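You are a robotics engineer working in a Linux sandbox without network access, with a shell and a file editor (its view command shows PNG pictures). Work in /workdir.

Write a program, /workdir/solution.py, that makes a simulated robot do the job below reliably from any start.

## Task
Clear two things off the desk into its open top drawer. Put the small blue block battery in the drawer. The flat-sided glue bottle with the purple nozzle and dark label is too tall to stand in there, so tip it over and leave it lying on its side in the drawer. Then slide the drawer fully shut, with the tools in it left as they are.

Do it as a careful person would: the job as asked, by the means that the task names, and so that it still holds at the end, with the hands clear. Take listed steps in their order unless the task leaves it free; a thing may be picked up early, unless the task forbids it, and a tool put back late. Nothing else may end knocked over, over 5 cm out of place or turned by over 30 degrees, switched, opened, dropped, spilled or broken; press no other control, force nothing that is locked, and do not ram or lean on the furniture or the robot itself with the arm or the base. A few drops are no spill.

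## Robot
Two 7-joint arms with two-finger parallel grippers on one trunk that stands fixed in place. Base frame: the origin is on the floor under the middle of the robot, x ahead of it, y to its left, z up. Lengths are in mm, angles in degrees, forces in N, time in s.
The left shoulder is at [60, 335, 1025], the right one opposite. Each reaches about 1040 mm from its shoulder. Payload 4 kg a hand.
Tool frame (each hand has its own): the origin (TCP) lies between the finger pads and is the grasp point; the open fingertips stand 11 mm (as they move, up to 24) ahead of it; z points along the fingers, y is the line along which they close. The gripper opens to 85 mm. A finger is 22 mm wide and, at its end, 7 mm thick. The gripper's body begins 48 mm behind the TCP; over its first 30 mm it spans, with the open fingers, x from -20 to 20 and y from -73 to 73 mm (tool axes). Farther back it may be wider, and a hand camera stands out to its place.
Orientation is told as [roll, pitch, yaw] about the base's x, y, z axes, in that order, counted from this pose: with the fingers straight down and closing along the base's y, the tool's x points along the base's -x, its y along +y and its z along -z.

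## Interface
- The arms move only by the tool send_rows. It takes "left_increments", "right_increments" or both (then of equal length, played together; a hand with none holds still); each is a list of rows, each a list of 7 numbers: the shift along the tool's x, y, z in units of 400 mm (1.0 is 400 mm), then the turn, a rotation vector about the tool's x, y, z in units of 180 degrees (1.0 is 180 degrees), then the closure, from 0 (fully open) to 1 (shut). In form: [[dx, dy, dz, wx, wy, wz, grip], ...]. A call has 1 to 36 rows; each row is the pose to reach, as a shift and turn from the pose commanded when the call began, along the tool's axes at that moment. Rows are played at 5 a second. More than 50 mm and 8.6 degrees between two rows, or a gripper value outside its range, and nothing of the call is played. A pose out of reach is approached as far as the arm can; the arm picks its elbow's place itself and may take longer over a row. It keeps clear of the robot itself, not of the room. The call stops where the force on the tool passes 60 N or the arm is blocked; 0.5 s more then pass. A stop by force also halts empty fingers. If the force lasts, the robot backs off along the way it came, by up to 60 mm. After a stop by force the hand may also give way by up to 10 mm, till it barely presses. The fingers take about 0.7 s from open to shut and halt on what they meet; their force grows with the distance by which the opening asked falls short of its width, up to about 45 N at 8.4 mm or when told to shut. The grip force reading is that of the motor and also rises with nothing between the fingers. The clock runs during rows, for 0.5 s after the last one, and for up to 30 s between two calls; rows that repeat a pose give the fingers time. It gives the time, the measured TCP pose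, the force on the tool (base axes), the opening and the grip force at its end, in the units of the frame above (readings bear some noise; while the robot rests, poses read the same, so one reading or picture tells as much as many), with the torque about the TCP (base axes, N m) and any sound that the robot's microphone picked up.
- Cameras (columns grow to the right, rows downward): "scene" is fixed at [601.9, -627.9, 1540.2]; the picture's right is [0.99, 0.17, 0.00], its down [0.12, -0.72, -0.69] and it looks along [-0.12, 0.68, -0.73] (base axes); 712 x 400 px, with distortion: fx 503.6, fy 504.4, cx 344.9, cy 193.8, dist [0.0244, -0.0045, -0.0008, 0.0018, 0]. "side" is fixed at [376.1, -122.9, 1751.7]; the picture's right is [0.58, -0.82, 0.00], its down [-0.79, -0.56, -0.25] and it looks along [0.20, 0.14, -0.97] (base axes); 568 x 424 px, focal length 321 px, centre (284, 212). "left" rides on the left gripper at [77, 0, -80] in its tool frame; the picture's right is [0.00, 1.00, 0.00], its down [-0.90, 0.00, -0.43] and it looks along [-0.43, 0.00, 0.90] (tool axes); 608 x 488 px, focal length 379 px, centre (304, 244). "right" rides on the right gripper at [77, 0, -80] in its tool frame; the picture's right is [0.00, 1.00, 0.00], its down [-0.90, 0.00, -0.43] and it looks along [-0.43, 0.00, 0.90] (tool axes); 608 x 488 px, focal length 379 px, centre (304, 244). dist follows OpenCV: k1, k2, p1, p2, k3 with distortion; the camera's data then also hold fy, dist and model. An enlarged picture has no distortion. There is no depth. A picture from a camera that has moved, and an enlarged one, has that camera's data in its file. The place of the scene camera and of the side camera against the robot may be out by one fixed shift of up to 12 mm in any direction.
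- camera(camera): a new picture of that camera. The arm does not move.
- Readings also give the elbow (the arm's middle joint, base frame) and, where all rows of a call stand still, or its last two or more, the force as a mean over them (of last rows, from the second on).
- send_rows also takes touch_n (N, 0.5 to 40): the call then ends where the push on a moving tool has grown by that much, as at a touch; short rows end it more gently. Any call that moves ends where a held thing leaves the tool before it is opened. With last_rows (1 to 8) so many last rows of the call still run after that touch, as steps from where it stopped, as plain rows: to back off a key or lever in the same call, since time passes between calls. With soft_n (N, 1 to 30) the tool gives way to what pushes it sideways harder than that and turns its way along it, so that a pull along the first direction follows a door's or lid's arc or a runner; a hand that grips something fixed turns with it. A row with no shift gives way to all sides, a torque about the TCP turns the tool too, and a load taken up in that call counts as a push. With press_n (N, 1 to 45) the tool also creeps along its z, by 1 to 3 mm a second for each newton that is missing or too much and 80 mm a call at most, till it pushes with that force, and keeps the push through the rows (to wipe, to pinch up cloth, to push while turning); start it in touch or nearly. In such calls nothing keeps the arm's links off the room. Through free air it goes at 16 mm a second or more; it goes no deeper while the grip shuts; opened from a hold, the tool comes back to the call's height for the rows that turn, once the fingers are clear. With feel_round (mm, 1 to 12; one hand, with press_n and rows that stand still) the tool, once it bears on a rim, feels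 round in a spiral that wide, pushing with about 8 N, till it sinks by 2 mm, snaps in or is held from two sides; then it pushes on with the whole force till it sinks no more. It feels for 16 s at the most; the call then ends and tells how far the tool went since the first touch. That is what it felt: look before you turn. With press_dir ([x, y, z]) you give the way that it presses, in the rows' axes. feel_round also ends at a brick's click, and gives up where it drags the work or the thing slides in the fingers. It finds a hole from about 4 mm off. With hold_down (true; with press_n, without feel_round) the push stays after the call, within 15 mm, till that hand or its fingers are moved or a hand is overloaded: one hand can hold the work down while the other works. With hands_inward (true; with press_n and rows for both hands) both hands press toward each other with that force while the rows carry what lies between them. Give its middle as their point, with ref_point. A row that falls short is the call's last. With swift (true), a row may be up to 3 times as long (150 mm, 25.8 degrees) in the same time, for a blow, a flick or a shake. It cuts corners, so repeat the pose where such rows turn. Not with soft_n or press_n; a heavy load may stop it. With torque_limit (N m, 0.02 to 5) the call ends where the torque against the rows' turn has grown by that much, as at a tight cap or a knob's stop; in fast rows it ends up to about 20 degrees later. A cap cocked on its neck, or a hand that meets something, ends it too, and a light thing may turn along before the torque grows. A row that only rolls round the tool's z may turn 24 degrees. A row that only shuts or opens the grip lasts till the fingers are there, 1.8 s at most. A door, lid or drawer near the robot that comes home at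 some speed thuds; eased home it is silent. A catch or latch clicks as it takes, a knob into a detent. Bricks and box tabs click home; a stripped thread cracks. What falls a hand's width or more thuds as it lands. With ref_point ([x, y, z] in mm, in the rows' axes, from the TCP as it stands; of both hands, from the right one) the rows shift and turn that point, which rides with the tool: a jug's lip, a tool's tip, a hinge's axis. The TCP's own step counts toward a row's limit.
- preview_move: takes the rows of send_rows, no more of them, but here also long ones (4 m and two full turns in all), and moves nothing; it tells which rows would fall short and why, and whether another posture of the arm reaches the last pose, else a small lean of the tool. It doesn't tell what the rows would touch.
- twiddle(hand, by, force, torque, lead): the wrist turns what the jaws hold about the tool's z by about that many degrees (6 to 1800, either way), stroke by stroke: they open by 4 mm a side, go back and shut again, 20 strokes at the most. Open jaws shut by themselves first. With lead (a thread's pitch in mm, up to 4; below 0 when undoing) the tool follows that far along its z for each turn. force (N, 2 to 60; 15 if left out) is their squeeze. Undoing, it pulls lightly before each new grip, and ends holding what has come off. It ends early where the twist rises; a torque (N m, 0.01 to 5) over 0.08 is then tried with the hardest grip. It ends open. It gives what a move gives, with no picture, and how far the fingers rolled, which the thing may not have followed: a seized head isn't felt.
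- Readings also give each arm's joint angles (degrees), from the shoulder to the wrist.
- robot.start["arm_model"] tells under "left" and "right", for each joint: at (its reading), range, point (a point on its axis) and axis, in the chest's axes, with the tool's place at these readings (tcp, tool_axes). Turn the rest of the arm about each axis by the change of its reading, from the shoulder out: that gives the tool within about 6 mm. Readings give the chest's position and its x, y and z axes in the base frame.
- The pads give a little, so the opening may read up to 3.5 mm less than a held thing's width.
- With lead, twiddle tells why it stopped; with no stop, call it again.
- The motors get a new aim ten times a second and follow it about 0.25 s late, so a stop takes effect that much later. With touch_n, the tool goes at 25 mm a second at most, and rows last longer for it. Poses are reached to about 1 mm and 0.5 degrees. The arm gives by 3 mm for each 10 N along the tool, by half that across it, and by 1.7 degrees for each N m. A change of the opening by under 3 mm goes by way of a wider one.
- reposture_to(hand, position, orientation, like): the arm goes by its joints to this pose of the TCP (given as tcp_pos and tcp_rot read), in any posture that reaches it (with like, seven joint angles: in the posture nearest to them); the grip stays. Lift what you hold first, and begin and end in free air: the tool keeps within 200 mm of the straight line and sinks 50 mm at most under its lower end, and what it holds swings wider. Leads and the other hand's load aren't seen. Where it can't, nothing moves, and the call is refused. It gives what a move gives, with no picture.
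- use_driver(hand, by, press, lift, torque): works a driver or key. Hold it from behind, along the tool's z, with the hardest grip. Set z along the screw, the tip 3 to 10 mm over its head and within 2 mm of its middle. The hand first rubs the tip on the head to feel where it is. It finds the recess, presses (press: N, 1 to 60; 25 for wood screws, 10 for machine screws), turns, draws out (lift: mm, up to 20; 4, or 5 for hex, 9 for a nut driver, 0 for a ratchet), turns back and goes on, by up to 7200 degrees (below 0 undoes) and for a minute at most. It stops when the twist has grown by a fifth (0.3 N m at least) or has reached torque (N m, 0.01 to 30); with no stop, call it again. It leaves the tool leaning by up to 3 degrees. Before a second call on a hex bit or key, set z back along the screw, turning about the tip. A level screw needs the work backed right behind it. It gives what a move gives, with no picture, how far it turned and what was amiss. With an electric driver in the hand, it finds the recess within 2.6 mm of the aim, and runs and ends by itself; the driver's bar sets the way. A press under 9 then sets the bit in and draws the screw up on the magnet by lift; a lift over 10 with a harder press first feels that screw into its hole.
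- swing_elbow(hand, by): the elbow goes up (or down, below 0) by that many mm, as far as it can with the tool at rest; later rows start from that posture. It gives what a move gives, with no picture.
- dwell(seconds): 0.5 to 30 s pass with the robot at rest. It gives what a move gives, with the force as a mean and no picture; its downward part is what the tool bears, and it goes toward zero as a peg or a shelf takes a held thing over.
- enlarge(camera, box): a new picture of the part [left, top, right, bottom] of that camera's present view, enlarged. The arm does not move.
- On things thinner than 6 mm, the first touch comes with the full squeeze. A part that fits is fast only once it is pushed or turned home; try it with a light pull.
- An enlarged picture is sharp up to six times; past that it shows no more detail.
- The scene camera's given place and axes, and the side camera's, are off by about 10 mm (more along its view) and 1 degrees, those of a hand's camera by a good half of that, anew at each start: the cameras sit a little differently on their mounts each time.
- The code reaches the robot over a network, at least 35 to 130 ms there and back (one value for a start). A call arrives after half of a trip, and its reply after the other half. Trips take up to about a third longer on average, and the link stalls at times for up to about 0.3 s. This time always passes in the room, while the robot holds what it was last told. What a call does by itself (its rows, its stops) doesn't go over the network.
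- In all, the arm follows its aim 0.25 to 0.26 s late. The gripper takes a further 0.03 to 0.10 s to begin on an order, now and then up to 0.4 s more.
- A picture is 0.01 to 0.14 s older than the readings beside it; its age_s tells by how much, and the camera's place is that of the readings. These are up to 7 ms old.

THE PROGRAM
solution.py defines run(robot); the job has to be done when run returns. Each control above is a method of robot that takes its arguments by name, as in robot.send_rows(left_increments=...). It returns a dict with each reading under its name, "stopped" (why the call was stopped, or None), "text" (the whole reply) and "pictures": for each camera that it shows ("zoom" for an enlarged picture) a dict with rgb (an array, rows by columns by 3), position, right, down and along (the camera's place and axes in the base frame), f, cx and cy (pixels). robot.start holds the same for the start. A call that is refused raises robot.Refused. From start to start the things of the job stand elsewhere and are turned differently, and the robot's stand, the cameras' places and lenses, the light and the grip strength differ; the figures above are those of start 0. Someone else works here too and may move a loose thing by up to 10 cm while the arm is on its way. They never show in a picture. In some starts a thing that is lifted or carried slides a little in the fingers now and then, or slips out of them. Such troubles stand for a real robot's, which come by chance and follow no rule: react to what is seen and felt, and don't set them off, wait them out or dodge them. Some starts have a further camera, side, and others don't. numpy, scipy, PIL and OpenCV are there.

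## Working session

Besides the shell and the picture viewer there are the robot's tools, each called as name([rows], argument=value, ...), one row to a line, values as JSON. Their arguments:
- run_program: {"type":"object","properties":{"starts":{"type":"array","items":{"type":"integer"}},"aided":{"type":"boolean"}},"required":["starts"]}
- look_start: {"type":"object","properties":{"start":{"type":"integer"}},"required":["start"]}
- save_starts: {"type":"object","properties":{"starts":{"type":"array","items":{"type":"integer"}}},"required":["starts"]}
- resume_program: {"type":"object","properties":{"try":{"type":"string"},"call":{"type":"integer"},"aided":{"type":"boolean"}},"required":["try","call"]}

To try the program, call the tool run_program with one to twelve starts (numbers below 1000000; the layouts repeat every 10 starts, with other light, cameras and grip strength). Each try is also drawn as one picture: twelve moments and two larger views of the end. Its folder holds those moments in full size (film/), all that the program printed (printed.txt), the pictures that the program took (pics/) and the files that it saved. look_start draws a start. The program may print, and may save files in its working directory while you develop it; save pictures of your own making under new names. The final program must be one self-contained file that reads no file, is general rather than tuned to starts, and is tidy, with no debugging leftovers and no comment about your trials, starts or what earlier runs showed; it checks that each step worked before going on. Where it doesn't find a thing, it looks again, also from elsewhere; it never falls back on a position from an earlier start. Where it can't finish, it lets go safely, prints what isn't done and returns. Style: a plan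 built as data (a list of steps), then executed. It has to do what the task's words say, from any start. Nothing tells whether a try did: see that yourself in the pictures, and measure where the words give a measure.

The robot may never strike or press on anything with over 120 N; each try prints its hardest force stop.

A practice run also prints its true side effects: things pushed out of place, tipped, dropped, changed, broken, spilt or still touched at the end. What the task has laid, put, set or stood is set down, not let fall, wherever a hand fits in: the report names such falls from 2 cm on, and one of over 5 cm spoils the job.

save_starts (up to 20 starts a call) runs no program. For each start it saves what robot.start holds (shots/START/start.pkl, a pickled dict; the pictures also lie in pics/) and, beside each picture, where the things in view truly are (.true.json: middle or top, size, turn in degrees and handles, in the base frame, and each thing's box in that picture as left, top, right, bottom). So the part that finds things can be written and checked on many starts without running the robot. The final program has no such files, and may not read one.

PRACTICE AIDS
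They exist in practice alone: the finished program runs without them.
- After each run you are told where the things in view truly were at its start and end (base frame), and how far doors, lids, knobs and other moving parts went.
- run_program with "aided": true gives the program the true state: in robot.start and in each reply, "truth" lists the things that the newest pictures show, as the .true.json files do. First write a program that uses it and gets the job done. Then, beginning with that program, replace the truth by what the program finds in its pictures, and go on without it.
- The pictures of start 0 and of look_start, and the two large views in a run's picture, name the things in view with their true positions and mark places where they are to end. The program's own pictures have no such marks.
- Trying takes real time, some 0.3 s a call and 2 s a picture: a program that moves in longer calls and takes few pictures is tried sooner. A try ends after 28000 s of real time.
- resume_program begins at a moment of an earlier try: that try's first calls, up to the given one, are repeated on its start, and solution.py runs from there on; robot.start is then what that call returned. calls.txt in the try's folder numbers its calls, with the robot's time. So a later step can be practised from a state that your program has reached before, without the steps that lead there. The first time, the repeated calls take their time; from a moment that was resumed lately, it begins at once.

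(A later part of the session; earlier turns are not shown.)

run_program(starts=[1,2,3,4,5,6,7,8,9,10])

```text
start 1: the program ran to its end; ended at 57 s after 42 calls; force stops 0; side effects: none; picture: runs/005_start1/film.png
truly, at the start (base frame, mm): block battery middle [864.0, 205.0, 774.0], turned -78.0 degrees; top desk drawer floor top [640.0, -120.0, 594.0], turned -90.0 degrees; glue bottle middle [784.0, 188.0, 837.0], turned 144.0 degrees; top desk drawer middle [643.0, -120.0, 621.0], slid to 300.0 (shut 0.0, open 380.0); insulating tape middle [510.0, 0.0, 603.0], turned -90.0 degrees; tape measure middle [505.0, -230.0, 627.0], turned -82.0 degrees
truly, at the end (base frame, mm): block battery middle [864.0, 205.0, 774.0], turned -78.0 degrees; top desk drawer floor top [640.0, -120.0, 594.0], turned -90.0 degrees; glue bottle middle [784.0, 188.0, 837.0], turned 144.0 degrees; top desk drawer middle [643.0, -120.0, 621.0], slid to 300.0 (shut 0.0, open 380.0); microfibre cloth middle [842.0, -182.0, 753.0]; sponge middle [1030.0, -110.0, 766.0]
truly, parts that move: top desk drawer slides from 0 (shut) to 380 (open) mm: 300 at the start, 300 to 300 on the way, 300 at the end; tester slider slides from 0 (shut) to 14 (open) mm: -0 at the start, -0 to -0 on the way, -0 at the end
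[ 696.15288193 -118.24552629  750.        ] [ 433.07378722 -121.29689633  750.        ] 0.437031648830867
right rows [ 380. -480. 1100.] [1.24 0.3 ] [1.45 0.44] [-44.1, 6.3, -21.3, 90.6, 2.3, 83.3, 152.9] 7.6
left rows [ 561.  203. 1057.] [1.11 0.3 ] [1.05 0.3 ] [-12.8, 14.6, -41.0, 98.9, 30.5, 46.4, 138.1] 10.7
left reposture [ 692.  430. 1057.] [0.38 0.33] [0.39 0.33] [-22.7, 42.9, 0.3, 48.5, -29.8, 85.1, -95.4] 24.3
left rows [ 712.  216. 1060.] [1.38 0.35] [1.38 0.33] [21.0, 32.4, 7.4, 66.5, 13.1, 58.0, -83.6] 28.6
left rows [ 541.  112. 1047.] [2.95 0.23] [2.69 0.23] [13.5, 19.9, -5.0, 85.0, -12.4, 60.6, -76.6] 31.9
left rows [ 492. -142. 1023.] [2.37 0.37] [2.55 0.39] [58.1, 44.7, -1.8, 48.9, 26.0, 84.1, -91.8] 35.6
left rows [ 380.  480. 1100.] [3.68 0.45] [3.8  0.54] [-79.2, 13.1, -66.9, 90.0, 12.2, 84.7, 141.3] 42.7
right rows [ 433. -422. 1078.] [2.23 0.57] [2.23 0.5 ] [-56.4, 27.7, -20.8, 85.5, -31.2, 94.9, 165.7] 46.4
right rows [ 556. -141. 1030.] [2.03 0.39] [1.77 0.43] [0.9, 34.2, -20.0, 66.5, -5.3, 81.9, 103.9] 50.0
right rows [ 516. -105. 1055.] [2.36 0.6 ] [2.43 0.74] [6.7, 5.4, -20.6, 115.4, 6.4, 17.5, 95.7] 53.7
right rows [ 744. -169. 1070.] [2.95 0.59] [3.25 0.65] [-7.5, 43.7, -19.9, 49.5, -16.4, 69.1, 92.2] 57.4

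start 2: the program ran to its end; ended at 58 s after 42 calls; force stops 0; side effects: none; picture: runs/005_start2/film.png
truly, at the start (base frame, mm): block battery middle [896.0, 196.0, 774.0], turned -12.0 degrees; top desk drawer floor top [640.0, -120.0, 594.0], turned -90.0 degrees; glue bottle middle [875.0, 284.0, 837.0], turned 23.0 degrees; top desk drawer middle [643.0, -120.0, 621.0], slid to 300.0 (shut 0.0, open 380.0); tape measure middle [505.0, -230.0, 627.0], turned -82.0 degrees; microfibre cloth middle [842.0, -182.0, 753.0]
truly, at the end (base frame, mm): block battery middle [896.0, 196.0, 774.0], turned -12.0 degrees; top desk drawer floor top [640.0, -120.0, 594.0], turned -90.0 degrees; glue bottle middle [875.0, 284.0, 837.0], turned 23.0 degrees; top desk drawer middle [643.0, -120.0, 621.0], slid to 300.0 (shut 0.0, open 380.0); microfibre cloth middle [842.0, -182.0, 753.0]
truly, parts that move: top desk drawer slides from 0 (shut) to 380 (open) mm: 300 at the start, 300 to 300 on the way, 300 at the end; tester slider slides from 0 (shut) to 14 (open) mm: -0 at the start, -0 to -0 on the way, -0 at the end
[ 681.70595383 -119.10728134  750.        ] [ 430.4673031  -116.56318133  750.        ] 0.48149128620831416
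right rows [ 380. -480. 1100.] [1.51 0.28] [1.64 0.28] [-75.6, 12.8, -62.5, 89.1, 11.3, 84.9, 143.0] 7.6
left rows [ 554.  200. 1057.] [1.01 0.31] [1.08 0.24] [3.7, 11.2, -20.2, 100.3, 21.4, 43.6, 145.4] 10.7
left reposture [ 684.  426. 1057.] [0.72 0.19] [0.59 0.21] [-22.3, 41.4, 1.0, 51.2, -30.1, 84.1, -94.6] 24.6
left rows [ 705.  212. 1060.] [0.87 0.38] [0.82 0.35] [21.9, 31.7, 7.7, 67.3, 13.5, 58.2, -84.9] 28.9
left rows [ 538.  114. 1047.] [1.65 0.16] [1.77 0.13] [12.9, 19.6, -5.0, 85.6, -12.7, 60.4, -75.5] 32.2
left rows [ 490. -140. 1023.] [2.53 0.38] [2.27 0.38] [58.6, 44.3, -2.1, 49.6, 26.5, 83.9, -92.7] 35.9
left rows [ 380.  480. 1100.] [0.73 0.3 ] [0.79 0.24] [-74.9, 12.8, -61.5, 88.9, 11.1, 85.2, 143.0] 43.0
right rows [ 430. -420. 1078.] [2.3  0.31] [2.33 0.39] [-79.0, 40.2, -64.6, 86.0, -11.3, 85.4, 144.7] 46.7
right rows [ 554. -139. 1030.] [1.58 0.15] [1.35 0.12] [-9.9, 39.2, -44.7, 65.8, 10.3, 82.5, 92.1] 50.5
right rows [ 651. -109. 1048.] [1.11 0.19] [1.07 0.19] [-10.8, 32.4, -43.8, 78.9, 19.3, 47.7, 93.8] 53.9
right rows [ 707. -331. 1095.] [2.4  0.28] [2.1  0.28] [-40.4, 56.2, -55.9, 47.5, -9.2, 79.4, 100.5] 57.5

start 3: the program ran to its end; ended at 61 s after 42 calls; force stops 0; side effects: none; picture: runs/005_start3/film.png
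truly, at the start (base frame, mm): block battery middle [904.0, 222.0, 774.0], turned -88.0 degrees; top desk drawer floor top [640.0, -120.0, 594.0], turned -90.0 degrees; glue bottle middle [776.0, 130.0, 837.0], turned 137.0 degrees; top desk drawer middle [643.0, -120.0, 621.0], slid to 300.0 (shut 0.0, open 380.0); insulating tape middle [510.0, 0.0, 603.0], turned -90.0 degrees; tape measure middle [505.0, -230.0, 627.0], turned -82.0 degrees
truly, at the end (base frame, mm): block battery middle [904.0, 222.0, 774.0], turned -88.0 degrees; top desk drawer floor top [640.0, -120.0, 594.0], turned -90.0 degrees; glue bottle middle [776.0, 130.0, 837.0], turned 137.0 degrees; top desk drawer middle [643.0, -120.0, 621.0], slid to 300.0 (shut 0.0, open 380.0); microfibre cloth middle [842.0, -182.0, 753.0]
truly, parts that move: top desk drawer slides from 0 (shut) to 380 (open) mm: 300 at the start, 300 to 300 on the way, 300 at the end; tester slider slides from 0 (shut) to 14 (open) mm: -0 at the start, -0 to -0 on the way, -0 at the end
[ 685.89372717 -118.42506942  750.        ] [ 432.95983599 -119.89445501  750.        ] 0.5087997459454517
right rows [ 380. -480. 1100.] [1.69 0.22] [2.14 0.14] [-43.9, 6.4, -20.6, 90.4, 2.2, 83.5, 153.2] 7.7
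left rows [ 553.  202. 1057.] [1.13 0.17] [1.07 0.17] [-11.1, 13.0, -38.6, 100.2, 28.6, 45.6, 139.2] 11.0
left reposture [ 683.  429. 1057.] [0.81 0.19] [0.42 0.19] [-22.7, 41.6, 0.8, 50.7, -30.0, 84.7, -94.5] 25.0
left rows [ 704.  215. 1060.] [1.31 0.27] [1.32 0.15] [21.3, 31.3, 7.3, 68.2, 13.6, 57.5, -84.3] 29.6
left rows [ 541.  112. 1047.] [1.59 0.24] [1.87 0.27] [13.1, 20.0, -5.2, 85.5, -12.4, 60.1, -76.1] 33.3
left rows [ 492. -141. 1023.] [1.93 0.25] [1.93 0.26] [58.4, 45.2, -1.9, 47.8, 26.4, 84.7, -92.2] 37.3
left rows [ 380.  480. 1100.] [0.58 0.14] [0.58 0.14] [-80.2, 15.5, -70.4, 89.3, 14.5, 85.4, 139.2] 44.8
right rows [ 433. -421. 1078.] [2.54 0.2 ] [2.62 0.2 ] [-55.9, 27.2, -20.5, 85.9, -31.4, 94.7, 166.2] 48.7
right rows [ 556. -141. 1030.] [1.78 0.29] [1.71 0.22] [1.5, 34.9, -19.4, 65.2, -5.5, 82.8, 103.4] 52.7
right rows [ 654. -106. 1048.] [0.98 0.23] [0.97 0.23] [2.8, 28.0, -19.9, 78.9, -0.6, 46.2, 107.4] 56.4
right rows [ 711. -328. 1095.] [1.4  0.23] [1.36 0.23] [-33.0, 50.5, -30.1, 47.4, -30.8, 83.2, 110.1] 60.7

start 4: the program ran to its end; ended at 56 s after 42 calls; force stops 0; side effects: none; picture: runs/005_start4/film.png
truly, at the start (base frame, mm): block battery middle [908.0, 327.0, 774.0], turned -161.0 degrees; top desk drawer floor top [640.0, -120.0, 594.0], turned -90.0 degrees; glue bottle middle [741.0, 415.0, 837.0], turned 134.0 degrees; top desk drawer middle [643.0, -120.0, 621.0], slid to 300.0 (shut 0.0, open 380.0); tape measure middle [505.0, -230.0, 627.0], turned -82.0 degrees
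truly, at the end (base frame, mm): block battery middle [908.0, 327.0, 774.0], turned -161.0 degrees; top desk drawer floor top [640.0, -120.0, 594.0], turned -90.0 degrees; glue bottle middle [741.0, 415.0, 837.0], turned 134.0 degrees; top desk drawer middle [643.0, -120.0, 621.0], slid to 300.0 (shut 0.0, open 380.0); microfibre cloth middle [842.0, -182.0, 753.0]; sponge middle [1030.0, -110.0, 766.0]
truly, parts that move: top desk drawer slides from 0 (shut) to 380 (open) mm: 300 at the start, 300 to 300 on the way, 300 at the end; tester slider slides from 0 (shut) to 14 (open) mm: -0 at the start, -0 to -0 on the way, -0 at the end
[ 747.00673617 -117.25431352  750.        ] [ 430.22945716 -111.28542861  750.        ] 0.30803100301049235
right rows [ 380. -480. 1100.] [1.35 0.37] [1.07 0.25] [-39.0, 6.3, -15.2, 90.2, 1.5, 83.9, 153.6] 7.8
left rows [ 622.  200. 1057.] [0.39 0.27] [0.61 0.2 ] [-21.1, 29.6, -60.8, 88.7, 49.6, 57.0, 128.1] 10.8
left reposture [ 731.  419. 1052.] [0.56 0.16] [0.55 0.16] [-21.1, 39.5, -1.5, 57.7, -30.2, 68.3, -66.7] 22.4
left rows [ 773.  213. 1060.] [1.37 0.38] [1.53 0.41] [20.9, 41.5, 13.2, 50.1, 5.7, 64.2, -77.7] 26.1
left rows [ 538.  118. 1047.] [0.61 0.35] [0.61 0.43] [16.8, 19.3, 0.9, 85.9, -15.3, 61.0, -73.6] 29.6
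left rows [ 489. -136. 1023.] [2.02 0.24] [2.02 0.32] [60.7, 43.7, 4.0, 50.7, 22.0, 82.8, -90.5] 33.4
left rows [ 380.  480. 1100.] [1.44 0.55] [1.49 0.42] [-57.1, 8.0, -36.6, 89.7, 4.4, 83.7, 150.4] 40.5
right rows [ 430. -416. 1078.] [0.85 0.24] [0.9  0.33] [-52.1, 25.9, -14.8, 87.3, -33.3, 95.2, 168.6] 44.1
right rows [ 554. -135. 1030.] [1.13 0.17] [0.4  0.12] [3.6, 33.9, -15.9, 66.3, -7.7, 82.3, 104.6] 47.9
right rows [ 569. -108. 1055.] [0.9  0.22] [0.92 0.22] [8.1, 11.0, -15.9, 109.3, 1.4, 17.7, 104.1] 51.6
right rows [ 775. -167. 1064.] [1.38 0.33] [1.68 0.37] [-1.6, 40.2, -8.1, 57.6, -25.0, 55.1, 68.5] 55.9

start 5: the program ran to its end; ended at 55 s after 42 calls; force stops 0; side effects: none; picture: runs/005_start5/film.png
truly, at the start (base frame, mm): block battery middle [778.0, 143.0, 774.0], turned -95.0 degrees; top desk drawer floor top [590.0, -120.0, 594.0], turned -90.0 degrees; glue bottle middle [813.0, 291.0, 837.0], turned -4.0 degrees; top desk drawer middle [593.0, -120.0, 621.0], slid to 300.0 (shut 0.0, open 380.0); tape measure middle [455.0, -230.0, 627.0], turned -82.0 degrees; microfibre cloth middle [792.0, -182.0, 753.0]; pliers middle [547.0, -132.0, 602.0], turned -86.0 degrees; insulating tape middle [465.0, -75.0, 603.0], turned -50.0 degrees; marker pen middle [650.0, -195.0, 603.0], turned -100.0 degrees
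truly, at the end (base frame, mm): block battery middle [778.0, 143.0, 774.0], turned -95.0 degrees; top desk drawer floor top [590.0, -120.0, 594.0], turned -90.0 degrees; glue bottle middle [813.0, 291.0, 837.0], turned -4.0 degrees; top desk drawer middle [593.0, -120.0, 621.0], slid to 300.0 (shut 0.0, open 380.0); microfibre cloth middle [792.0, -182.0, 753.0]; tester slider middle [967.0, -21.0, 773.0], slid to -0.0 (shut 0.0, open 14.0); battery tester middle [955.0, 10.0, 764.0], turned -87.0 degrees; sponge middle [980.0, -110.0, 766.0]
truly, parts that move: top desk drawer slides from 0 (shut) to 380 (open) mm: 300 at the start, 300 to 300 on the way, 300 at the end; tester slider slides from 0 (shut) to 14 (open) mm: -0 at the start, -0 to -0 on the way, -0 at the end
[ 638.62933279 -119.3545795   750.        ] [ 370.91032213 -119.50523677  750.        ] 0.3873635385063151
right rows [ 380. -480. 1100.] [0.73 0.22] [1.   0.24] [-58.6, 8.2, -39.0, 89.7, 5.3, 83.8, 149.6] 7.5
left rows [ 507.  201. 1057.] [0.44 0.19] [0.24 0.21] [-27.7, 9.7, -58.3, 106.6, 31.1, 45.5, 133.9] 10.5
left reposture [ 638.  427. 1057.] [0.61 0.17] [0.49 0.17] [-24.5, 34.9, 0.2, 63.0, -29.8, 80.6, -90.7] 23.7
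left rows [ 679.  208. 1068.] [1.41 0.18] [1.36 0.28] [23.1, 35.5, 9.5, 56.0, 9.7, 75.7, -110.6] 27.4
left rows [ 501.  107. 1050.] [0.92 0.12] [1.24 0.13] [17.2, 22.0, -1.2, 80.1, -13.8, 73.8, -104.9] 30.6
left rows [329. -46. 982.] [2.3  0.36] [2.49 0.32] [105.1, 24.6, 54.7, 101.7, -4.6, 52.0, -175.4] 34.6
left rows [ 380.  480. 1100.] [1.59 0.22] [1.44 0.33] [39.4, 31.1, 105.4, 92.4, -30.2, 95.5, -164.9] 39.9
right rows [ 371. -421. 1078.] [2.28 0.21] [2.28 0.22] [-75.0, 25.3, -38.4, 93.8, -25.0, 92.8, 166.4] 43.5
right rows [ 494. -141. 1030.] [2.78 0.28] [2.57 0.37] [-9.2, 28.9, -36.4, 79.2, 0.4, 75.9, 96.7] 47.3
right rows [ 460. -107. 1055.] [1.31 0.15] [1.41 0.15] [-14.9, -2.2, -43.3, 122.6, -0.2, 16.6, 99.4] 51.0
right rows [ 684.  -53. 1085.] [2.71 0.25] [2.77 0.25] [10.8, 41.5, -29.7, 46.5, 18.6, 75.7, 61.3] 54.7

start 6: the program ran to its end; ended at 46 s after 42 calls; force stops 0; side effects: none; picture: runs/005_start6/film.png
truly, at the start (base frame, mm): block battery middle [635.0, 246.0, 774.0], turned -37.0 degrees; top desk drawer floor top [750.0, -56.0, 594.0], turned -45.0 degrees; glue bottle middle [730.0, 146.0, 837.0], turned -139.0 degrees; top desk drawer middle [752.0, -54.0, 621.0], slid to 300.0 (shut 0.0, open 380.0)
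truly, at the end (base frame, mm): block battery middle [635.0, 246.0, 774.0], turned -37.0 degrees; top desk drawer floor top [750.0, -56.0, 594.0], turned -45.0 degrees; glue bottle middle [730.0, 146.0, 837.0], turned -139.0 degrees; top desk drawer middle [752.0, -54.0, 621.0], slid to 300.0 (shut 0.0, open 380.0); red holder lead middle [558.0, 681.0, 751.0]
truly, parts that move: top desk drawer slides from 0 (shut) to 380 (open) mm: 300 at the start, 300 to 300 on the way, 300 at the end; tester slider slides from 0 (shut) to 14 (open) mm: -0 at the start, -0 to -0 on the way, -0 at the end
[790.51877623 -20.48383266 750.        ] [ 599.42494849 -208.65755888  750.        ] 0.39594214247453435
right rows [ 380. -480. 1100.] [0.49 0.28] [0.3  0.28] [-37.8, 6.0, -14.2, 90.3, 1.6, 83.7, 153.7] 7.6
left rows [ 440.  147. 1052.] [0.86 0.33] [0.91 0.27] [29.9, 18.2, -25.8, 95.2, 40.9, 80.4, 108.9] 10.8
left rows [ 598.  299. 1075.] [1.66 0.2 ] [1.34 0.2 ] [-13.3, 37.2, -37.6, 55.2, 21.8, 94.1, 163.3] 14.3
left rows [ 432.  429. 1057.] [1.8  0.39] [1.78 0.43] [-89.2, 57.2, -119.7, 110.0, 50.3, 72.8, 175.3] 18.5
left rows [ 517.  229. 1025.] [1.75 0.34] [1.79 0.34] [-50.7, 65.2, -106.5, 93.8, 47.7, 73.8, 165.2] 21.8
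left rows [ 511. -117.  985.] [1.28 0.31] [1.45 0.31] [27.1, 53.0, -61.6, 58.3, 58.5, 86.3, 104.0] 25.8
left rows [ 380.  480. 1100.] [2.34 0.3 ] [2.3  0.37] [-83.4, 32.8, -96.8, 89.6, 32.4, 93.9, 117.5] 30.9
right rows [ 447. -310. 1091.] [0.57 0.38] [0.56 0.38] [-41.6, 6.6, -15.3, 105.1, -40.2, 73.1, 166.4] 34.4
right rows [ 676. -133. 1030.] [1.67 0.28] [2.1  0.28] [13.4, 45.0, 8.6, 43.9, -21.6, 86.8, 83.1] 38.4
right rows [ 737. -140. 1095.] [0.84 0.25] [0.67 0.27] [-7.7, 44.7, -7.3, 54.2, -49.5, 72.3, 108.9] 41.9
right rows [ 605.   76. 1117.] [2.74 0.31] [2.68 0.31] [46.6, 24.0, 14.0, 76.2, -6.3, 40.5, 63.8] 45.5

start 7: the program ran to its end; ended at 58 s after 42 calls; force stops 0; side effects: none; picture: runs/005_start7/film.png
truly, at the start (base frame, mm): block battery middle [482.0, 769.0, 774.0], turned 174.0 degrees; top desk drawer floor top [573.0, 332.0, 594.0], turned -45.0 degrees; glue bottle middle [519.0, 522.0, 837.0], turned 69.0 degrees; top desk drawer middle [575.0, 335.0, 621.0], slid to 300.0 (shut 0.0, open 380.0); battery tester middle [682.0, 739.0, 764.0], turned -42.0 degrees; tester slider middle [713.0, 725.0, 773.0], slid to -0.0 (shut 0.0, open 14.0); drilled plywood offcut middle [634.0, 802.0, 754.0], turned 37.0 degrees; microfibre cloth middle [760.0, 432.0, 753.0]; sponge middle [841.0, 615.0, 766.0]; tape measure middle [555.0, 159.0, 627.0], turned -37.0 degrees; pencil middle [651.0, 424.0, 598.0], turned -40.0 degrees
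truly, at the end (base frame, mm): block battery middle [482.0, 769.0, 774.0], turned 174.0 degrees; top desk drawer floor top [573.0, 332.0, 594.0], turned -45.0 degrees; glue bottle middle [519.0, 522.0, 837.0], turned 69.0 degrees; top desk drawer middle [575.0, 335.0, 621.0], slid to 300.0 (shut 0.0, open 380.0); microfibre cloth middle [760.0, 432.0, 753.0]
truly, parts that move: top desk drawer slides from 0 (shut) to 380 (open) mm: 300 at the start, 300 to 300 on the way, 300 at the end; tester slider slides from 0 (shut) to 14 (open) mm: -0 at the start, -0 to -0 on the way, -0 at the end; connector lever seven turns from 0 (shut) to 16 (open) degrees: -0 at the start, -0 to -0 on the way, -0 at the end; connector lever five turns from 0 (shut) to 16 (open) degrees: -0 at the start, -0 to -0 on the way, -0 at the end
[615.51465173 363.19556091 750.        ] [433.09374698 179.78146992 750.        ] 0.4201018124401536
right rows [ 380. -480. 1100.] [1.56 0.37] [1.45 0.41] [0.1, 5.1, 28.7, 91.7, -2.5, 83.5, 159.1] 8.5
left rows [ 473.  592. 1068.] [0.68 0.39] [0.62 0.4 ] [5.2, 30.7, 45.6, 71.9, -1.7, 84.7, -147.0] 11.5
left rows [ 370.  770. 1046.] [2.37 0.44] [2.41 0.44] [-51.2, 42.7, 32.6, 50.2, -35.2, 105.6, -103.3] 15.2
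left rows [ 254.  550. 1057.] [1.64 0.17] [1.8  0.31] [-41.4, -21.2, 15.8, 127.8, -10.2, 46.9, -147.1] 19.0
left rows [ 279.  464. 1091.] [0.94 0.23] [0.68 0.32] [-44.5, 5.7, 25.6, 106.2, -30.5, 97.7, -158.9] 23.1
left reposture [ 530.  281. 1030.] [0.21 0.31] [0.27 0.24] [-34.6, 44.8, -68.9, 71.2, 25.4, 90.0, 92.4] 38.0
left rows [ 380.  480. 1100.] [1.37 0.37] [1.28 0.36] [-84.2, 28.4, -92.0, 89.5, 28.5, 91.2, 123.0] 41.8
right rows [ 394.  -30. 1078.] [4.16 0.5 ] [4.19 0.45] [24.2, 6.5, 12.6, 113.8, -58.5, 58.5, 145.4] 46.2
right rows [ 280.  234. 1038.] [2.66 0.25] [2.52 0.17] [101.6, 27.7, 36.8, 84.3, 0.0, 47.4, 53.9] 50.6
right rows [ 344.  257. 1102.] [1.84 0.37] [1.76 0.43] [91.2, 18.6, 30.0, 98.8, -1.7, 12.7, 63.8] 53.9
right rows [ 581.  248. 1104.] [2.19 0.24] [2.26 0.28] [30.2, 44.5, -11.9, 49.5, -31.6, 55.4, 100.8] 57.6

start 8: the program ran to its end; ended at 62 s after 42 calls; force stops 0; side effects: none; picture: runs/005_start8/film.png
truly, at the start (base frame, mm): block battery middle [718.0, 140.0, 774.0], turned 158.0 degrees; top desk drawer floor top [640.0, -70.0, 594.0], turned -90.0 degrees; glue bottle middle [799.0, 200.0, 837.0], turned -22.0 degrees; top desk drawer middle [643.0, -70.0, 621.0], slid to 300.0 (shut 0.0, open 380.0); tape measure middle [505.0, -180.0, 627.0], turned -82.0 degrees; pliers middle [597.0, -82.0, 602.0], turned -86.0 degrees; microfibre cloth middle [842.0, -132.0, 753.0]; insulating tape middle [515.0, -25.0, 603.0], turned -50.0 degrees; marker pen middle [700.0, -145.0, 603.0], turned -100.0 degrees; insulating tape middle [510.0, 50.0, 603.0], turned -90.0 degrees
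truly, at the end (base frame, mm): block battery middle [718.0, 140.0, 774.0], turned 158.0 degrees; top desk drawer floor top [640.0, -70.0, 594.0], turned -90.0 degrees; glue bottle middle [799.0, 200.0, 837.0], turned -22.0 degrees; top desk drawer middle [643.0, -70.0, 621.0], slid to 300.0 (shut 0.0, open 380.0); microfibre cloth middle [842.0, -132.0, 753.0]
truly, parts that move: top desk drawer slides from 0 (shut) to 380 (open) mm: 300 at the start, 300 to 300 on the way, 300 at the end; tester slider slides from 0 (shut) to 14 (open) mm: -0 at the start, -0 to -0 on the way, -0 at the end
[682.9268561  -66.04544394 750.        ] [436.09212948 -64.54895641 750.        ] 0.3815921051789927
right rows [ 380. -480. 1100.] [0.9  0.28] [0.9  0.22] [-50.3, 7.4, -28.8, 89.5, 3.5, 84.2, 151.2] 7.6
left rows [ 554.  253. 1057.] [0.86 0.06] [0.84 0.06] [-28.5, 12.8, -49.3, 102.6, 27.2, 43.2, 146.5] 11.0
left reposture [ 726.  363. 1046.] [0.38 0.31] [0.23 0.31] [-7.4, 39.0, 2.3, 53.7, -14.1, 71.7, -81.6] 24.8
left rows [ 707.  165. 1047.] [2.16 0.41] [2.14 0.42] [37.6, 42.7, 15.4, 56.3, 28.2, 71.8, -95.3] 29.2
left rows [ 663.  146. 1047.] [1.44 0.31] [1.56 0.31] [2.6, 44.6, -13.5, 44.0, -9.6, 87.6, -45.2] 33.8
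left rows [ 500.  -71. 1025.] [2.07 0.25] [2.07 0.22] [53.9, 34.5, 0.3, 66.7, 23.3, 73.0, -90.4] 37.8
left rows [ 380.  480. 1100.] [3.69 0.  ] [3.69 0.14] [-80.3, 17.7, -73.6, 88.6, 17.0, 86.4, 136.4] 45.2
right rows [ 436. -367. 1078.] [1.22 0.21] [1.21 0.31] [-58.5, 24.7, -30.5, 92.3, -31.5, 87.4, 161.7] 49.3
right rows [ 559.  -87. 1030.] [2.56 0.37] [2.6  0.37] [4.9, 37.7, -24.9, 61.3, -1.7, 82.8, 95.8] 53.5
right rows [ 652.  -55. 1048.] [0.95 0.19] [1.08 0.19] [7.3, 30.6, -23.3, 75.3, 7.0, 47.2, 97.5] 57.3
right rows [ 708. -278. 1095.] [0.67 0.46] [0.89 0.54] [-32.7, 48.6, -37.7, 54.2, -26.1, 75.1, 106.9] 61.5

start 9: the program ran to its end; ended at 57 s after 42 calls; force stops 0; side effects: none; picture: runs/005_start9/film.png
truly, at the start (base frame, mm): block battery middle [659.0, -56.0, 774.0], turned -173.0 degrees; top desk drawer floor top [590.0, -170.0, 594.0], turned -90.0 degrees; glue bottle middle [848.0, 195.0, 837.0], turned -64.0 degrees; top desk drawer middle [593.0, -170.0, 621.0], slid to 300.0 (shut 0.0, open 380.0); tape measure middle [455.0, -280.0, 627.0], turned -82.0 degrees; microfibre cloth middle [792.0, -232.0, 753.0]; pliers middle [547.0, -182.0, 602.0], turned -86.0 degrees; insulating tape middle [465.0, -125.0, 603.0], turned -50.0 degrees; marker pen middle [650.0, -245.0, 603.0], turned -100.0 degrees; insulating tape middle [460.0, -50.0, 603.0], turned -90.0 degrees; pencil middle [710.0, -160.0, 598.0], turned -85.0 degrees
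truly, at the end (base frame, mm): block battery middle [659.0, -56.0, 774.0], turned -173.0 degrees; top desk drawer floor top [590.0, -170.0, 594.0], turned -90.0 degrees; glue bottle middle [848.0, 195.0, 837.0], turned -64.0 degrees; top desk drawer middle [593.0, -170.0, 621.0], slid to 300.0 (shut 0.0, open 380.0); microfibre cloth middle [792.0, -232.0, 753.0]; sponge middle [980.0, -160.0, 766.0]
truly, parts that move: top desk drawer slides from 0 (shut) to 380 (open) mm: 300 at the start, 300 to 300 on the way, 300 at the end; tester slider slides from 0 (shut) to 14 (open) mm: -0 at the start, -0 to -0 on the way, -0 at the end
[ 651.90975273 -166.66126912  750.        ] [ 382.47132974 -167.50525456  750.        ] 0.3400557009894257
right rows [ 380. -480. 1100.] [0.35 0.32] [0.41 0.14] [-66.1, 9.5, -48.3, 89.5, 7.0, 84.1, 147.4] 7.5
left rows [ 520.  154. 1057.] [1.   0.27] [1.   0.27] [5.4, 10.2, -28.5, 102.3, 28.0, 46.4, 132.2] 10.6
left reposture [ 667.  394. 1052.] [0.57 0.18] [0.65 0.18] [-21.7, 46.2, 1.0, 44.6, -33.4, 95.4, -124.3] 25.3
left rows [ 691.  161. 1068.] [1.33 0.19] [1.38 0.25] [26.4, 40.7, 10.4, 46.5, 8.9, 80.9, -113.1] 29.6
left rows [ 512.   60. 1050.] [1.13 0.21] [1.18 0.21] [21.1, 25.5, -3.0, 74.6, -12.3, 74.2, -110.9] 32.9
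left rows [341. -93. 982.] [1.02 0.35] [1.09 0.35] [100.4, 30.6, 51.7, 91.8, -8.9, 56.8, -174.0] 36.6
left rows [ 380.  480. 1100.] [1.63 0.41] [1.69 0.47] [39.7, 32.0, 106.3, 92.5, -30.6, 96.1, -164.7] 41.9
right rows [ 382. -469. 1078.] [0.71 0.34] [0.73 0.25] [-79.9, 34.2, -48.4, 84.9, -17.4, 94.6, 159.6] 45.5
right rows [ 506. -189. 1030.] [1.85 0.43] [1.72 0.36] [-17.5, 30.4, -41.2, 79.2, 3.3, 77.4, 100.4] 49.2
right rows [ 473. -154. 1055.] [0.54 0.4 ] [0.48 0.49] [-33.4, -4.5, -48.6, 123.5, -30.9, 20.0, 136.7] 53.0
right rows [ 698. -100. 1085.] [2.07 0.32] [1.72 0.37] [5.7, 41.2, -30.9, 47.3, 18.1, 75.3, 65.6] 57.1

start 10: the program ran to its end; ended at 56 s after 42 calls; force stops 0; side effects: none; picture: runs/005_start10/film.png
truly, at the start (base frame, mm): block battery middle [701.0, 167.0, 774.0], turned -126.0 degrees; top desk drawer floor top [640.0, -170.0, 594.0], turned -90.0 degrees; glue bottle middle [861.0, 250.0, 837.0], turned 162.0 degrees; top desk drawer middle [643.0, -170.0, 621.0], slid to 300.0 (shut 0.0, open 380.0)
truly, at the end (base frame, mm): block battery middle [701.0, 167.0, 774.0], turned -126.0 degrees; top desk drawer floor top [640.0, -170.0, 594.0], turned -90.0 degrees; glue bottle middle [861.0, 250.0, 837.0], turned 162.0 degrees; top desk drawer middle [643.0, -170.0, 621.0], slid to 300.0 (shut 0.0, open 380.0); microfibre cloth middle [842.0, -232.0, 753.0]; sponge middle [1030.0, -160.0, 766.0]
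truly, parts that move: top desk drawer slides from 0 (shut) to 380 (open) mm: 300 at the start, 300 to 300 on the way, 300 at the end; tester slider slides from 0 (shut) to 14 (open) mm: -0 at the start, -0 to -0 on the way, -0 at the end
[ 686.16091474 -178.43772806  750.        ] [ 431.41262937 -180.8673291   750.        ] 0.4713973396176819
right rows [ 380. -480. 1100.] [3.08 0.14] [2.83 0.1 ] [-44.7, 6.4, -21.8, 90.5, 2.5, 83.6, 152.7] 7.5
left rows [ 552.  143. 1057.] [0.92 0.37] [0.86 0.37] [-6.9, 18.7, -47.8, 96.3, 40.5, 52.5, 123.2] 10.5
left reposture [ 682.  369. 1057.] [0.62 0.26] [0.55 0.26] [-16.7, 38.0, 1.3, 57.4, -29.9, 79.3, -98.0] 23.5
left rows [ 703.  156. 1060.] [1.21 0.29] [1.31 0.29] [27.5, 33.8, 8.3, 63.8, 14.5, 60.8, -89.7] 27.8
left rows [ 539.   52. 1047.] [1.96 0.23] [1.59 0.17] [20.9, 22.4, -4.6, 81.4, -10.3, 60.0, -84.2] 31.2
left rows [ 330.  -90. 1038.] [1.44 0.11] [1.48 0.11] [100.4, 25.0, 38.5, 88.5, 14.8, 63.3, -167.0] 35.0
left rows [ 380.  480. 1100.] [2.58 0.46] [2.49 0.37] [38.7, 31.9, 105.6, 92.6, -30.8, 96.3, -164.2] 41.1
right rows [ 431. -482. 1078.] [2.3  0.25] [2.31 0.13] [-62.5, 33.9, -25.8, 76.5, -26.2, 99.3, 164.8] 44.8
right rows [ 555. -201. 1030.] [1.67 0.29] [1.63 0.34] [-7.5, 33.6, -23.4, 68.3, -3.7, 83.1, 108.6] 48.5
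right rows [ 654. -165. 1048.] [1.25 0.3 ] [1.22 0.32] [-7.4, 27.2, -25.3, 81.2, -1.0, 46.4, 113.4] 51.8
right rows [ 755. -266. 1062.] [0.78 0.25] [0.85 0.17] [-18.2, 45.4, -19.1, 51.2, -25.0, 69.3, 72.1] 56.1
```

```bash
cd /workdir && ls && wc -l src/* && cat src/10_geometry.py src/20_robot.py
```

```text
ana.py
ana2.py
base.py
cam.py
dev.py
e_left0.npy
geo.py
mont.py
ortho.py
pics
runs
sfm.py
sheet.py
shots
solution.py
src
start0
survey_main.py
t0.py
t1.py
viz
  116 src/10_geometry.py
  176 src/20_robot.py
  193 src/30_views.py
  106 src/40_models.py
   66 src/50_room.py
   29 src/60_look.py
  686 total
"""Put the block battery and the glue bottle (lying) into the desk drawer, then shut it.

Lengths are in mm, angles in degrees, forces in N.  Poses are 4 x 4 matrices in the base frame.
The desk frame stands on the desk top's front edge, over the middle of the drawer, with x pointing
into the desk and z up.
"""
import itertools
from dataclasses import dataclass

import cv2
import numpy as np
from scipy import ndimage
from scipy.optimize import least_squares
from scipy.spatial.transform import Rotation

HANDS = ("left", "right")
X, Y, Z = np.eye(3)


class Setback(Exception):
    """A step did not go as planned; it may be tried again."""


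# ---------------------------------------------------------------------------------- geometry

def unit(v):
    v = np.asarray(v, float)
    return v / np.maximum(np.linalg.norm(v, axis=-1, keepdims=True), 1e-9)


def pose(position=(0, 0, 0), rotation=np.eye(3)):
    position, rotation = np.asarray(position, float), np.asarray(rotation, float)
    out = np.zeros(np.broadcast_shapes(position.shape[:-1], rotation.shape[:-2]) + (4, 4))
    out[..., :3, :3], out[..., :3, 3], out[..., 3, 3] = rotation, position, 1
    return out


def turn(vector):
    """The pose(s) that turn by the given rotation vector(s), in degrees."""
    vector = np.asarray(vector, float)
    matrices = Rotation.from_rotvec(vector.reshape(-1, 3), degrees=True).as_matrix()
    return pose(rotation=matrices.reshape(vector.shape[:-1] + (3, 3)))


def yawed(angles):
    return turn(np.asarray(angles, float)[..., None] * Z)


def facing(position, z_axis, x_hint):
    z_axis = unit(z_axis)
    y_axis = unit(np.cross(z_axis, x_hint))
    return pose(position, np.stack([np.cross(y_axis, z_axis), y_axis, z_axis], -1))


def inverse(frame):
    back = np.swapaxes(frame[..., :3, :3], -1, -2)
    return pose(-(back @ frame[..., :3, 3:])[..., 0], back)


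def carried(frame, points):
    """Points (n x 3) of the given frame(s), told in the outer frame."""
    return points @ np.swapaxes(frame[..., :3, :3], -1, -2) + frame[..., None, :3, 3]


def raised(frame, by):
    return pose(by * Z) @ frame


def at_height(frame, height):
    return raised(frame, height - frame[2, 3])


def difference(start, end):
    """The shift and the rotation vector from one pose to another, in the first one's axes."""
    step = inverse(start) @ end
    return step[..., :3, 3], Rotation.from_matrix(step[..., :3, :3]).as_rotvec(degrees=True)


def apart(start, end):
    return tuple(np.linalg.norm(part, axis=-1) for part in difference(start, end))


def between(start, end, shares):
    shift, spin = difference(start, end)
    shares = np.asarray(shares, float)[:, None]
    return start @ pose(shares * shift) @ turn(shares * spin)


def densified(path, mm=20, degrees=8):
    parts = [path[0][None]]
    for start, end in zip(path, path[1:]):
        shift, spin = apart(start, end)
        count = int(np.ceil(max(shift / mm, spin / degrees, 1e-3)))
        parts.append(between(start, end, np.arange(1, count + 1) / count))
    return np.concatenate(parts)


def grid(*axes):
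    return np.stack(np.meshgrid(*axes, indexing="ij"), -1).reshape(-1, len(axes)).astype(float)


def corners(low, high):
    return grid(*zip(low, high))


def box_edges(low, high, spacing):
    """Points along the twelve edges of a box, with each edge's direction and two face normals."""
    low, high, found = np.array(low, float), np.array(high, float), []
    for axis, first, second in itertools.product(range(3), (-1, 1), (-1, 1)):
        along, a, b = np.roll(np.eye(3), -axis, 0)
        count = int(np.ceil((high - low)[axis] / spacing))
        start = np.where(first * a + second * b > 0, high, low)
        piece = along * (high - low) / count
        found += [(start + (k + 0.5) * piece, piece, first * a, second * b) for k in range(count)]
    return np.array(found)


# ------------------------------------------------------------------------------------- robot

FINGERS_DOWN = np.diag([-1.0, 1.0, -1.0])
OPEN = 85.0
WRIST_BACK = 310.0
CAMERA_MOUNT = facing((77, 0, -80), (-0.4315, 0, 0.9021), Y)
SWIVELS = (0, 25, 50)


def tip_reach(gap):
    """How far the fingertips stand ahead of the TCP at this opening."""
    return float(np.interp(gap, (0, 21, 42, 65, 85), (24, 23.5, 21.5, 17, 11)))


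def finger_boxes(gap):
    """Pad, finger, its link and the knuckle, on both sides, as boxes in the tool frame."""
    inner, tip, knuckle = gap / 2, tip_reach(gap), np.interp(gap, (0, 65), (63, 73))
    boxes = [((-11, inner, tip - 37), (11, inner + 7, tip)),
             ((-11, inner + 7, tip - 42), (11, inner + 14, tip - 6)),
             ((-18, inner, tip - 58), (18, inner + 30, tip - 42)),
             ((-18, 40, -92), (18, knuckle, -48))]
    return boxes + [((a[0], -b[1], a[2]), (b[0], -a[1], b[2])) for a, b in boxes]


def hand_balls(gap):
    """Balls (x, y, z, radius) that cover the hand and wrist, in the tool frame."""
    body = [((-20, -40, -100), (20, 40, -48)), ((-55, -18, -119), (-30, 18, -82)),
            ((66, -13, -114), (99, 13, -82)), ((35, -47, -165), (80, 47, -140))]
    points = np.concatenate([part for box in finger_boxes(gap) + body
                             for part in (corners(*box), box_edges(*box, 28)[:, 0])])
    wrist = [(0, 0, z, 40) for z in range(-125, -260, -22)] + [(0, 0, -305, 60)]
    return np.vstack([np.c_[points, np.zeros(len(points))], wrist])


class Arm:
    """A shoulder-elbow-wrist model of one arm, to rank poses before the robot previews them."""

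    def __init__(self, hand, start):
        model = start["arm_model"][hand]
        points = np.array(model["point"]) + start["chest position"]
        self.side = 1 if hand == "left" else -1
        self.shoulder = points[1]
        self.upper = np.linalg.norm(points[3] - points[1])
        self.fore = np.linalg.norm(points[5] - points[3])
        self.limits = np.array(model["range"])

    def span(self, poses):
        return poses[..., :3, 3] - WRIST_BACK * poses[..., :3, 2] - self.shoulder

    def joints(self, poses, swivel):
        """Joint angles and the elbow's place, with the elbow swung outward from straight up."""
        span = self.span(poses)
        length = np.clip(np.linalg.norm(span, axis=-1, keepdims=True),
                         self.upper - self.fore + 1, self.upper + self.fore - 1)
        line = unit(span)
        left = unit(np.cross(Z, line))
        angle = np.radians(swivel) * self.side
        bulge = np.cos(angle) * np.cross(line, left) + np.sin(angle) * left
        ahead = (self.upper ** 2 - self.fore ** 2 + length ** 2) / (2 * length)
        elbow = ahead * line + np.sqrt(np.maximum(self.upper ** 2 - ahead ** 2, 0)) * bulge
        hinge = np.cross(bulge, line)
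        upper, fore = (facing((0, 0, 0), d, np.cross(hinge, d))[..., :3, :3]
                       for d in (elbow, length * line - elbow))
        hand = np.swapaxes(fore, -1, -2) @ poses[..., :3, :3] @ np.diag([-1.0, -1.0, 1.0])
        bend = np.arccos(np.clip(np.sum(upper[..., 2] * fore[..., 2], -1), -1, 1))
        angles = np.stack([*self._roll_bend_roll(upper), bend, *self._roll_bend_roll(hand)], -1)
        signs = (-self.side, 1, self.side, 1, self.side, 1, self.side)
        return np.degrees(angles) * signs, elbow + self.shoulder

    @staticmethod
    def _roll_bend_roll(r):
        return (np.arctan2(r[..., 1, 2], r[..., 0, 2]), np.arccos(np.clip(r[..., 2, 2], -1, 1)),
                np.arctan2(r[..., 2, 1], -r[..., 2, 0]))

    def slack(self, poses):
        """How far (about in mm) the poses lie within the arm's reach."""
        stretch = self.upper + self.fore - np.linalg.norm(self.span(poses), axis=-1)
        bends = [(self.limits[1::2, 1] - self.joints(poses, swivel)[0][..., 1::2]).min(-1)
                 for swivel in SWIVELS[::2]]
        return np.minimum(stretch, 3 * np.max(bends, 0))

    def postures(self, path):
        """(margin in degrees, joint angles at the start) of postures to follow a path, best first."""
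        poses, found = densified(path, 20, 4), []
        for swivel, flipped in itertools.product(SWIVELS, (False, True)):
            angles = self.joints(poses, swivel)[0]
            if flipped:
                angles = angles * (1, 1, 1, 1, 1, -1, 1) + (0, 0, 0, 0, 180, 0, 180)
            angles = np.unwrap((angles + 180) % 360 - 180, period=360, axis=0)
            margin = (self.limits[:, 1] - np.abs(angles)).min(0)
            found.append((min(margin[::2].min(), 3 * margin[1::2].min()), angles[0]))
        return sorted(found, key=lambda item: -item[0])


class Driver:
    """Moves the hands along paths of poses and keeps the latest readings."""

    def __init__(self, robot):
        self.robot = robot
        self.readings = dict(robot.start)
        self.arms = {hand: Arm(hand, robot.start) for hand in HANDS}
        self.asked_gap = {hand: self.gap(hand) for hand in HANDS}

    def tool(self, hand):
        rotation = Rotation.from_euler("xyz", self.readings[hand + "_tcp_rot"], degrees=True)
        return pose(self.readings[hand + "_tcp_pos"], rotation.as_matrix() @ FINGERS_DOWN)

    def gap(self, hand):
        return self.readings[hand + "_finger_gap"]

    def _call(self, control, **arguments):
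        try:
            reply = getattr(self.robot, control)(**arguments)
        except self.robot.Refused as refusal:
            raise Setback(f"the robot refused {control}: {refusal}") from None
        self.readings.update(reply)
        return reply

    def _rows(self, hand, poses):
        shift, spin = difference(self.tool(hand), np.asarray(poses))
        closure = np.full(len(shift), np.clip(1 - self.asked_gap[hand] / OPEN, 0, 1))
        return {hand + "_increments": np.c_[shift / 400, spin / 180, closure].tolist()}

    def can_follow(self, hand, path):
        poses = densified([self.tool(hand), *path], 400, 60)[1:]
        try:
            reply = self._call("preview_move", **self._rows(hand, poses))
        except Setback:
            return False
        return "fall short" not in reply["text"]

    def move(self, hand, target, speed=200, **guard):
        """Go straight to the pose, easing in and out.  Returns why it stopped early, if it did."""
        while True:
            start = self.tool(hand)
            shift, spin = apart(start, target)
            rows = max(shift / (speed / 5), spin / min(7.5, 1 + speed / 25), 0.1)
            count = min(int(np.ceil(rows)) + 2, 34)
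            pace = np.minimum(np.minimum(np.arange(1, count + 1), np.arange(count, 0, -1)), 3)
            part = min(1.0, pace.sum() / pace.max() / rows)
            poses = between(start, target, part * np.r_[np.cumsum(pace) / pace.sum(), 1])
            reply = self._call("send_rows", **self._rows(hand, poses), **guard)
            if reply["stopped"]:
                return reply["stopped"]
            shift, spin = apart(self.tool(hand), poses[-1])
            if shift > 8 or spin > 3:
                return "it fell short"
            if part == 1.0:
                return None

    def follow(self, hand, path, speed=200, **guard):
        for target in path:
            stopped = self.move(hand, target, speed, **guard)
            if stopped:
                raise Setback(f"the {hand} hand was stopped on its way: {stopped}")

    def reposture(self, hand, target, like):
        angles = Rotation.from_matrix(target[:3, :3] @ FINGERS_DOWN).as_euler("xyz", degrees=True)
        reply = self._call("reposture_to", hand=hand, position=target[:3, 3].tolist(),
                           orientation=angles.tolist(), like=[float(a) for a in like])
        if reply["stopped"]:
            raise Setback(f"the {hand} arm was stopped: {reply['stopped']}")

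    def set_gap(self, hand, gap):
        self.asked_gap[hand] = gap
        self._call("send_rows", **self._rows(hand, [self.tool(hand)] * 3))
        return self.gap(hand)

    def rest(self, hand):
        """Wait a moment; returns the mean force on the tool."""
        return np.array(self._call("dwell", seconds=0.5)[hand + "_mean force"])

    def picture(self, camera):
        return self._call("camera", camera=camera)["pictures"][camera]
```

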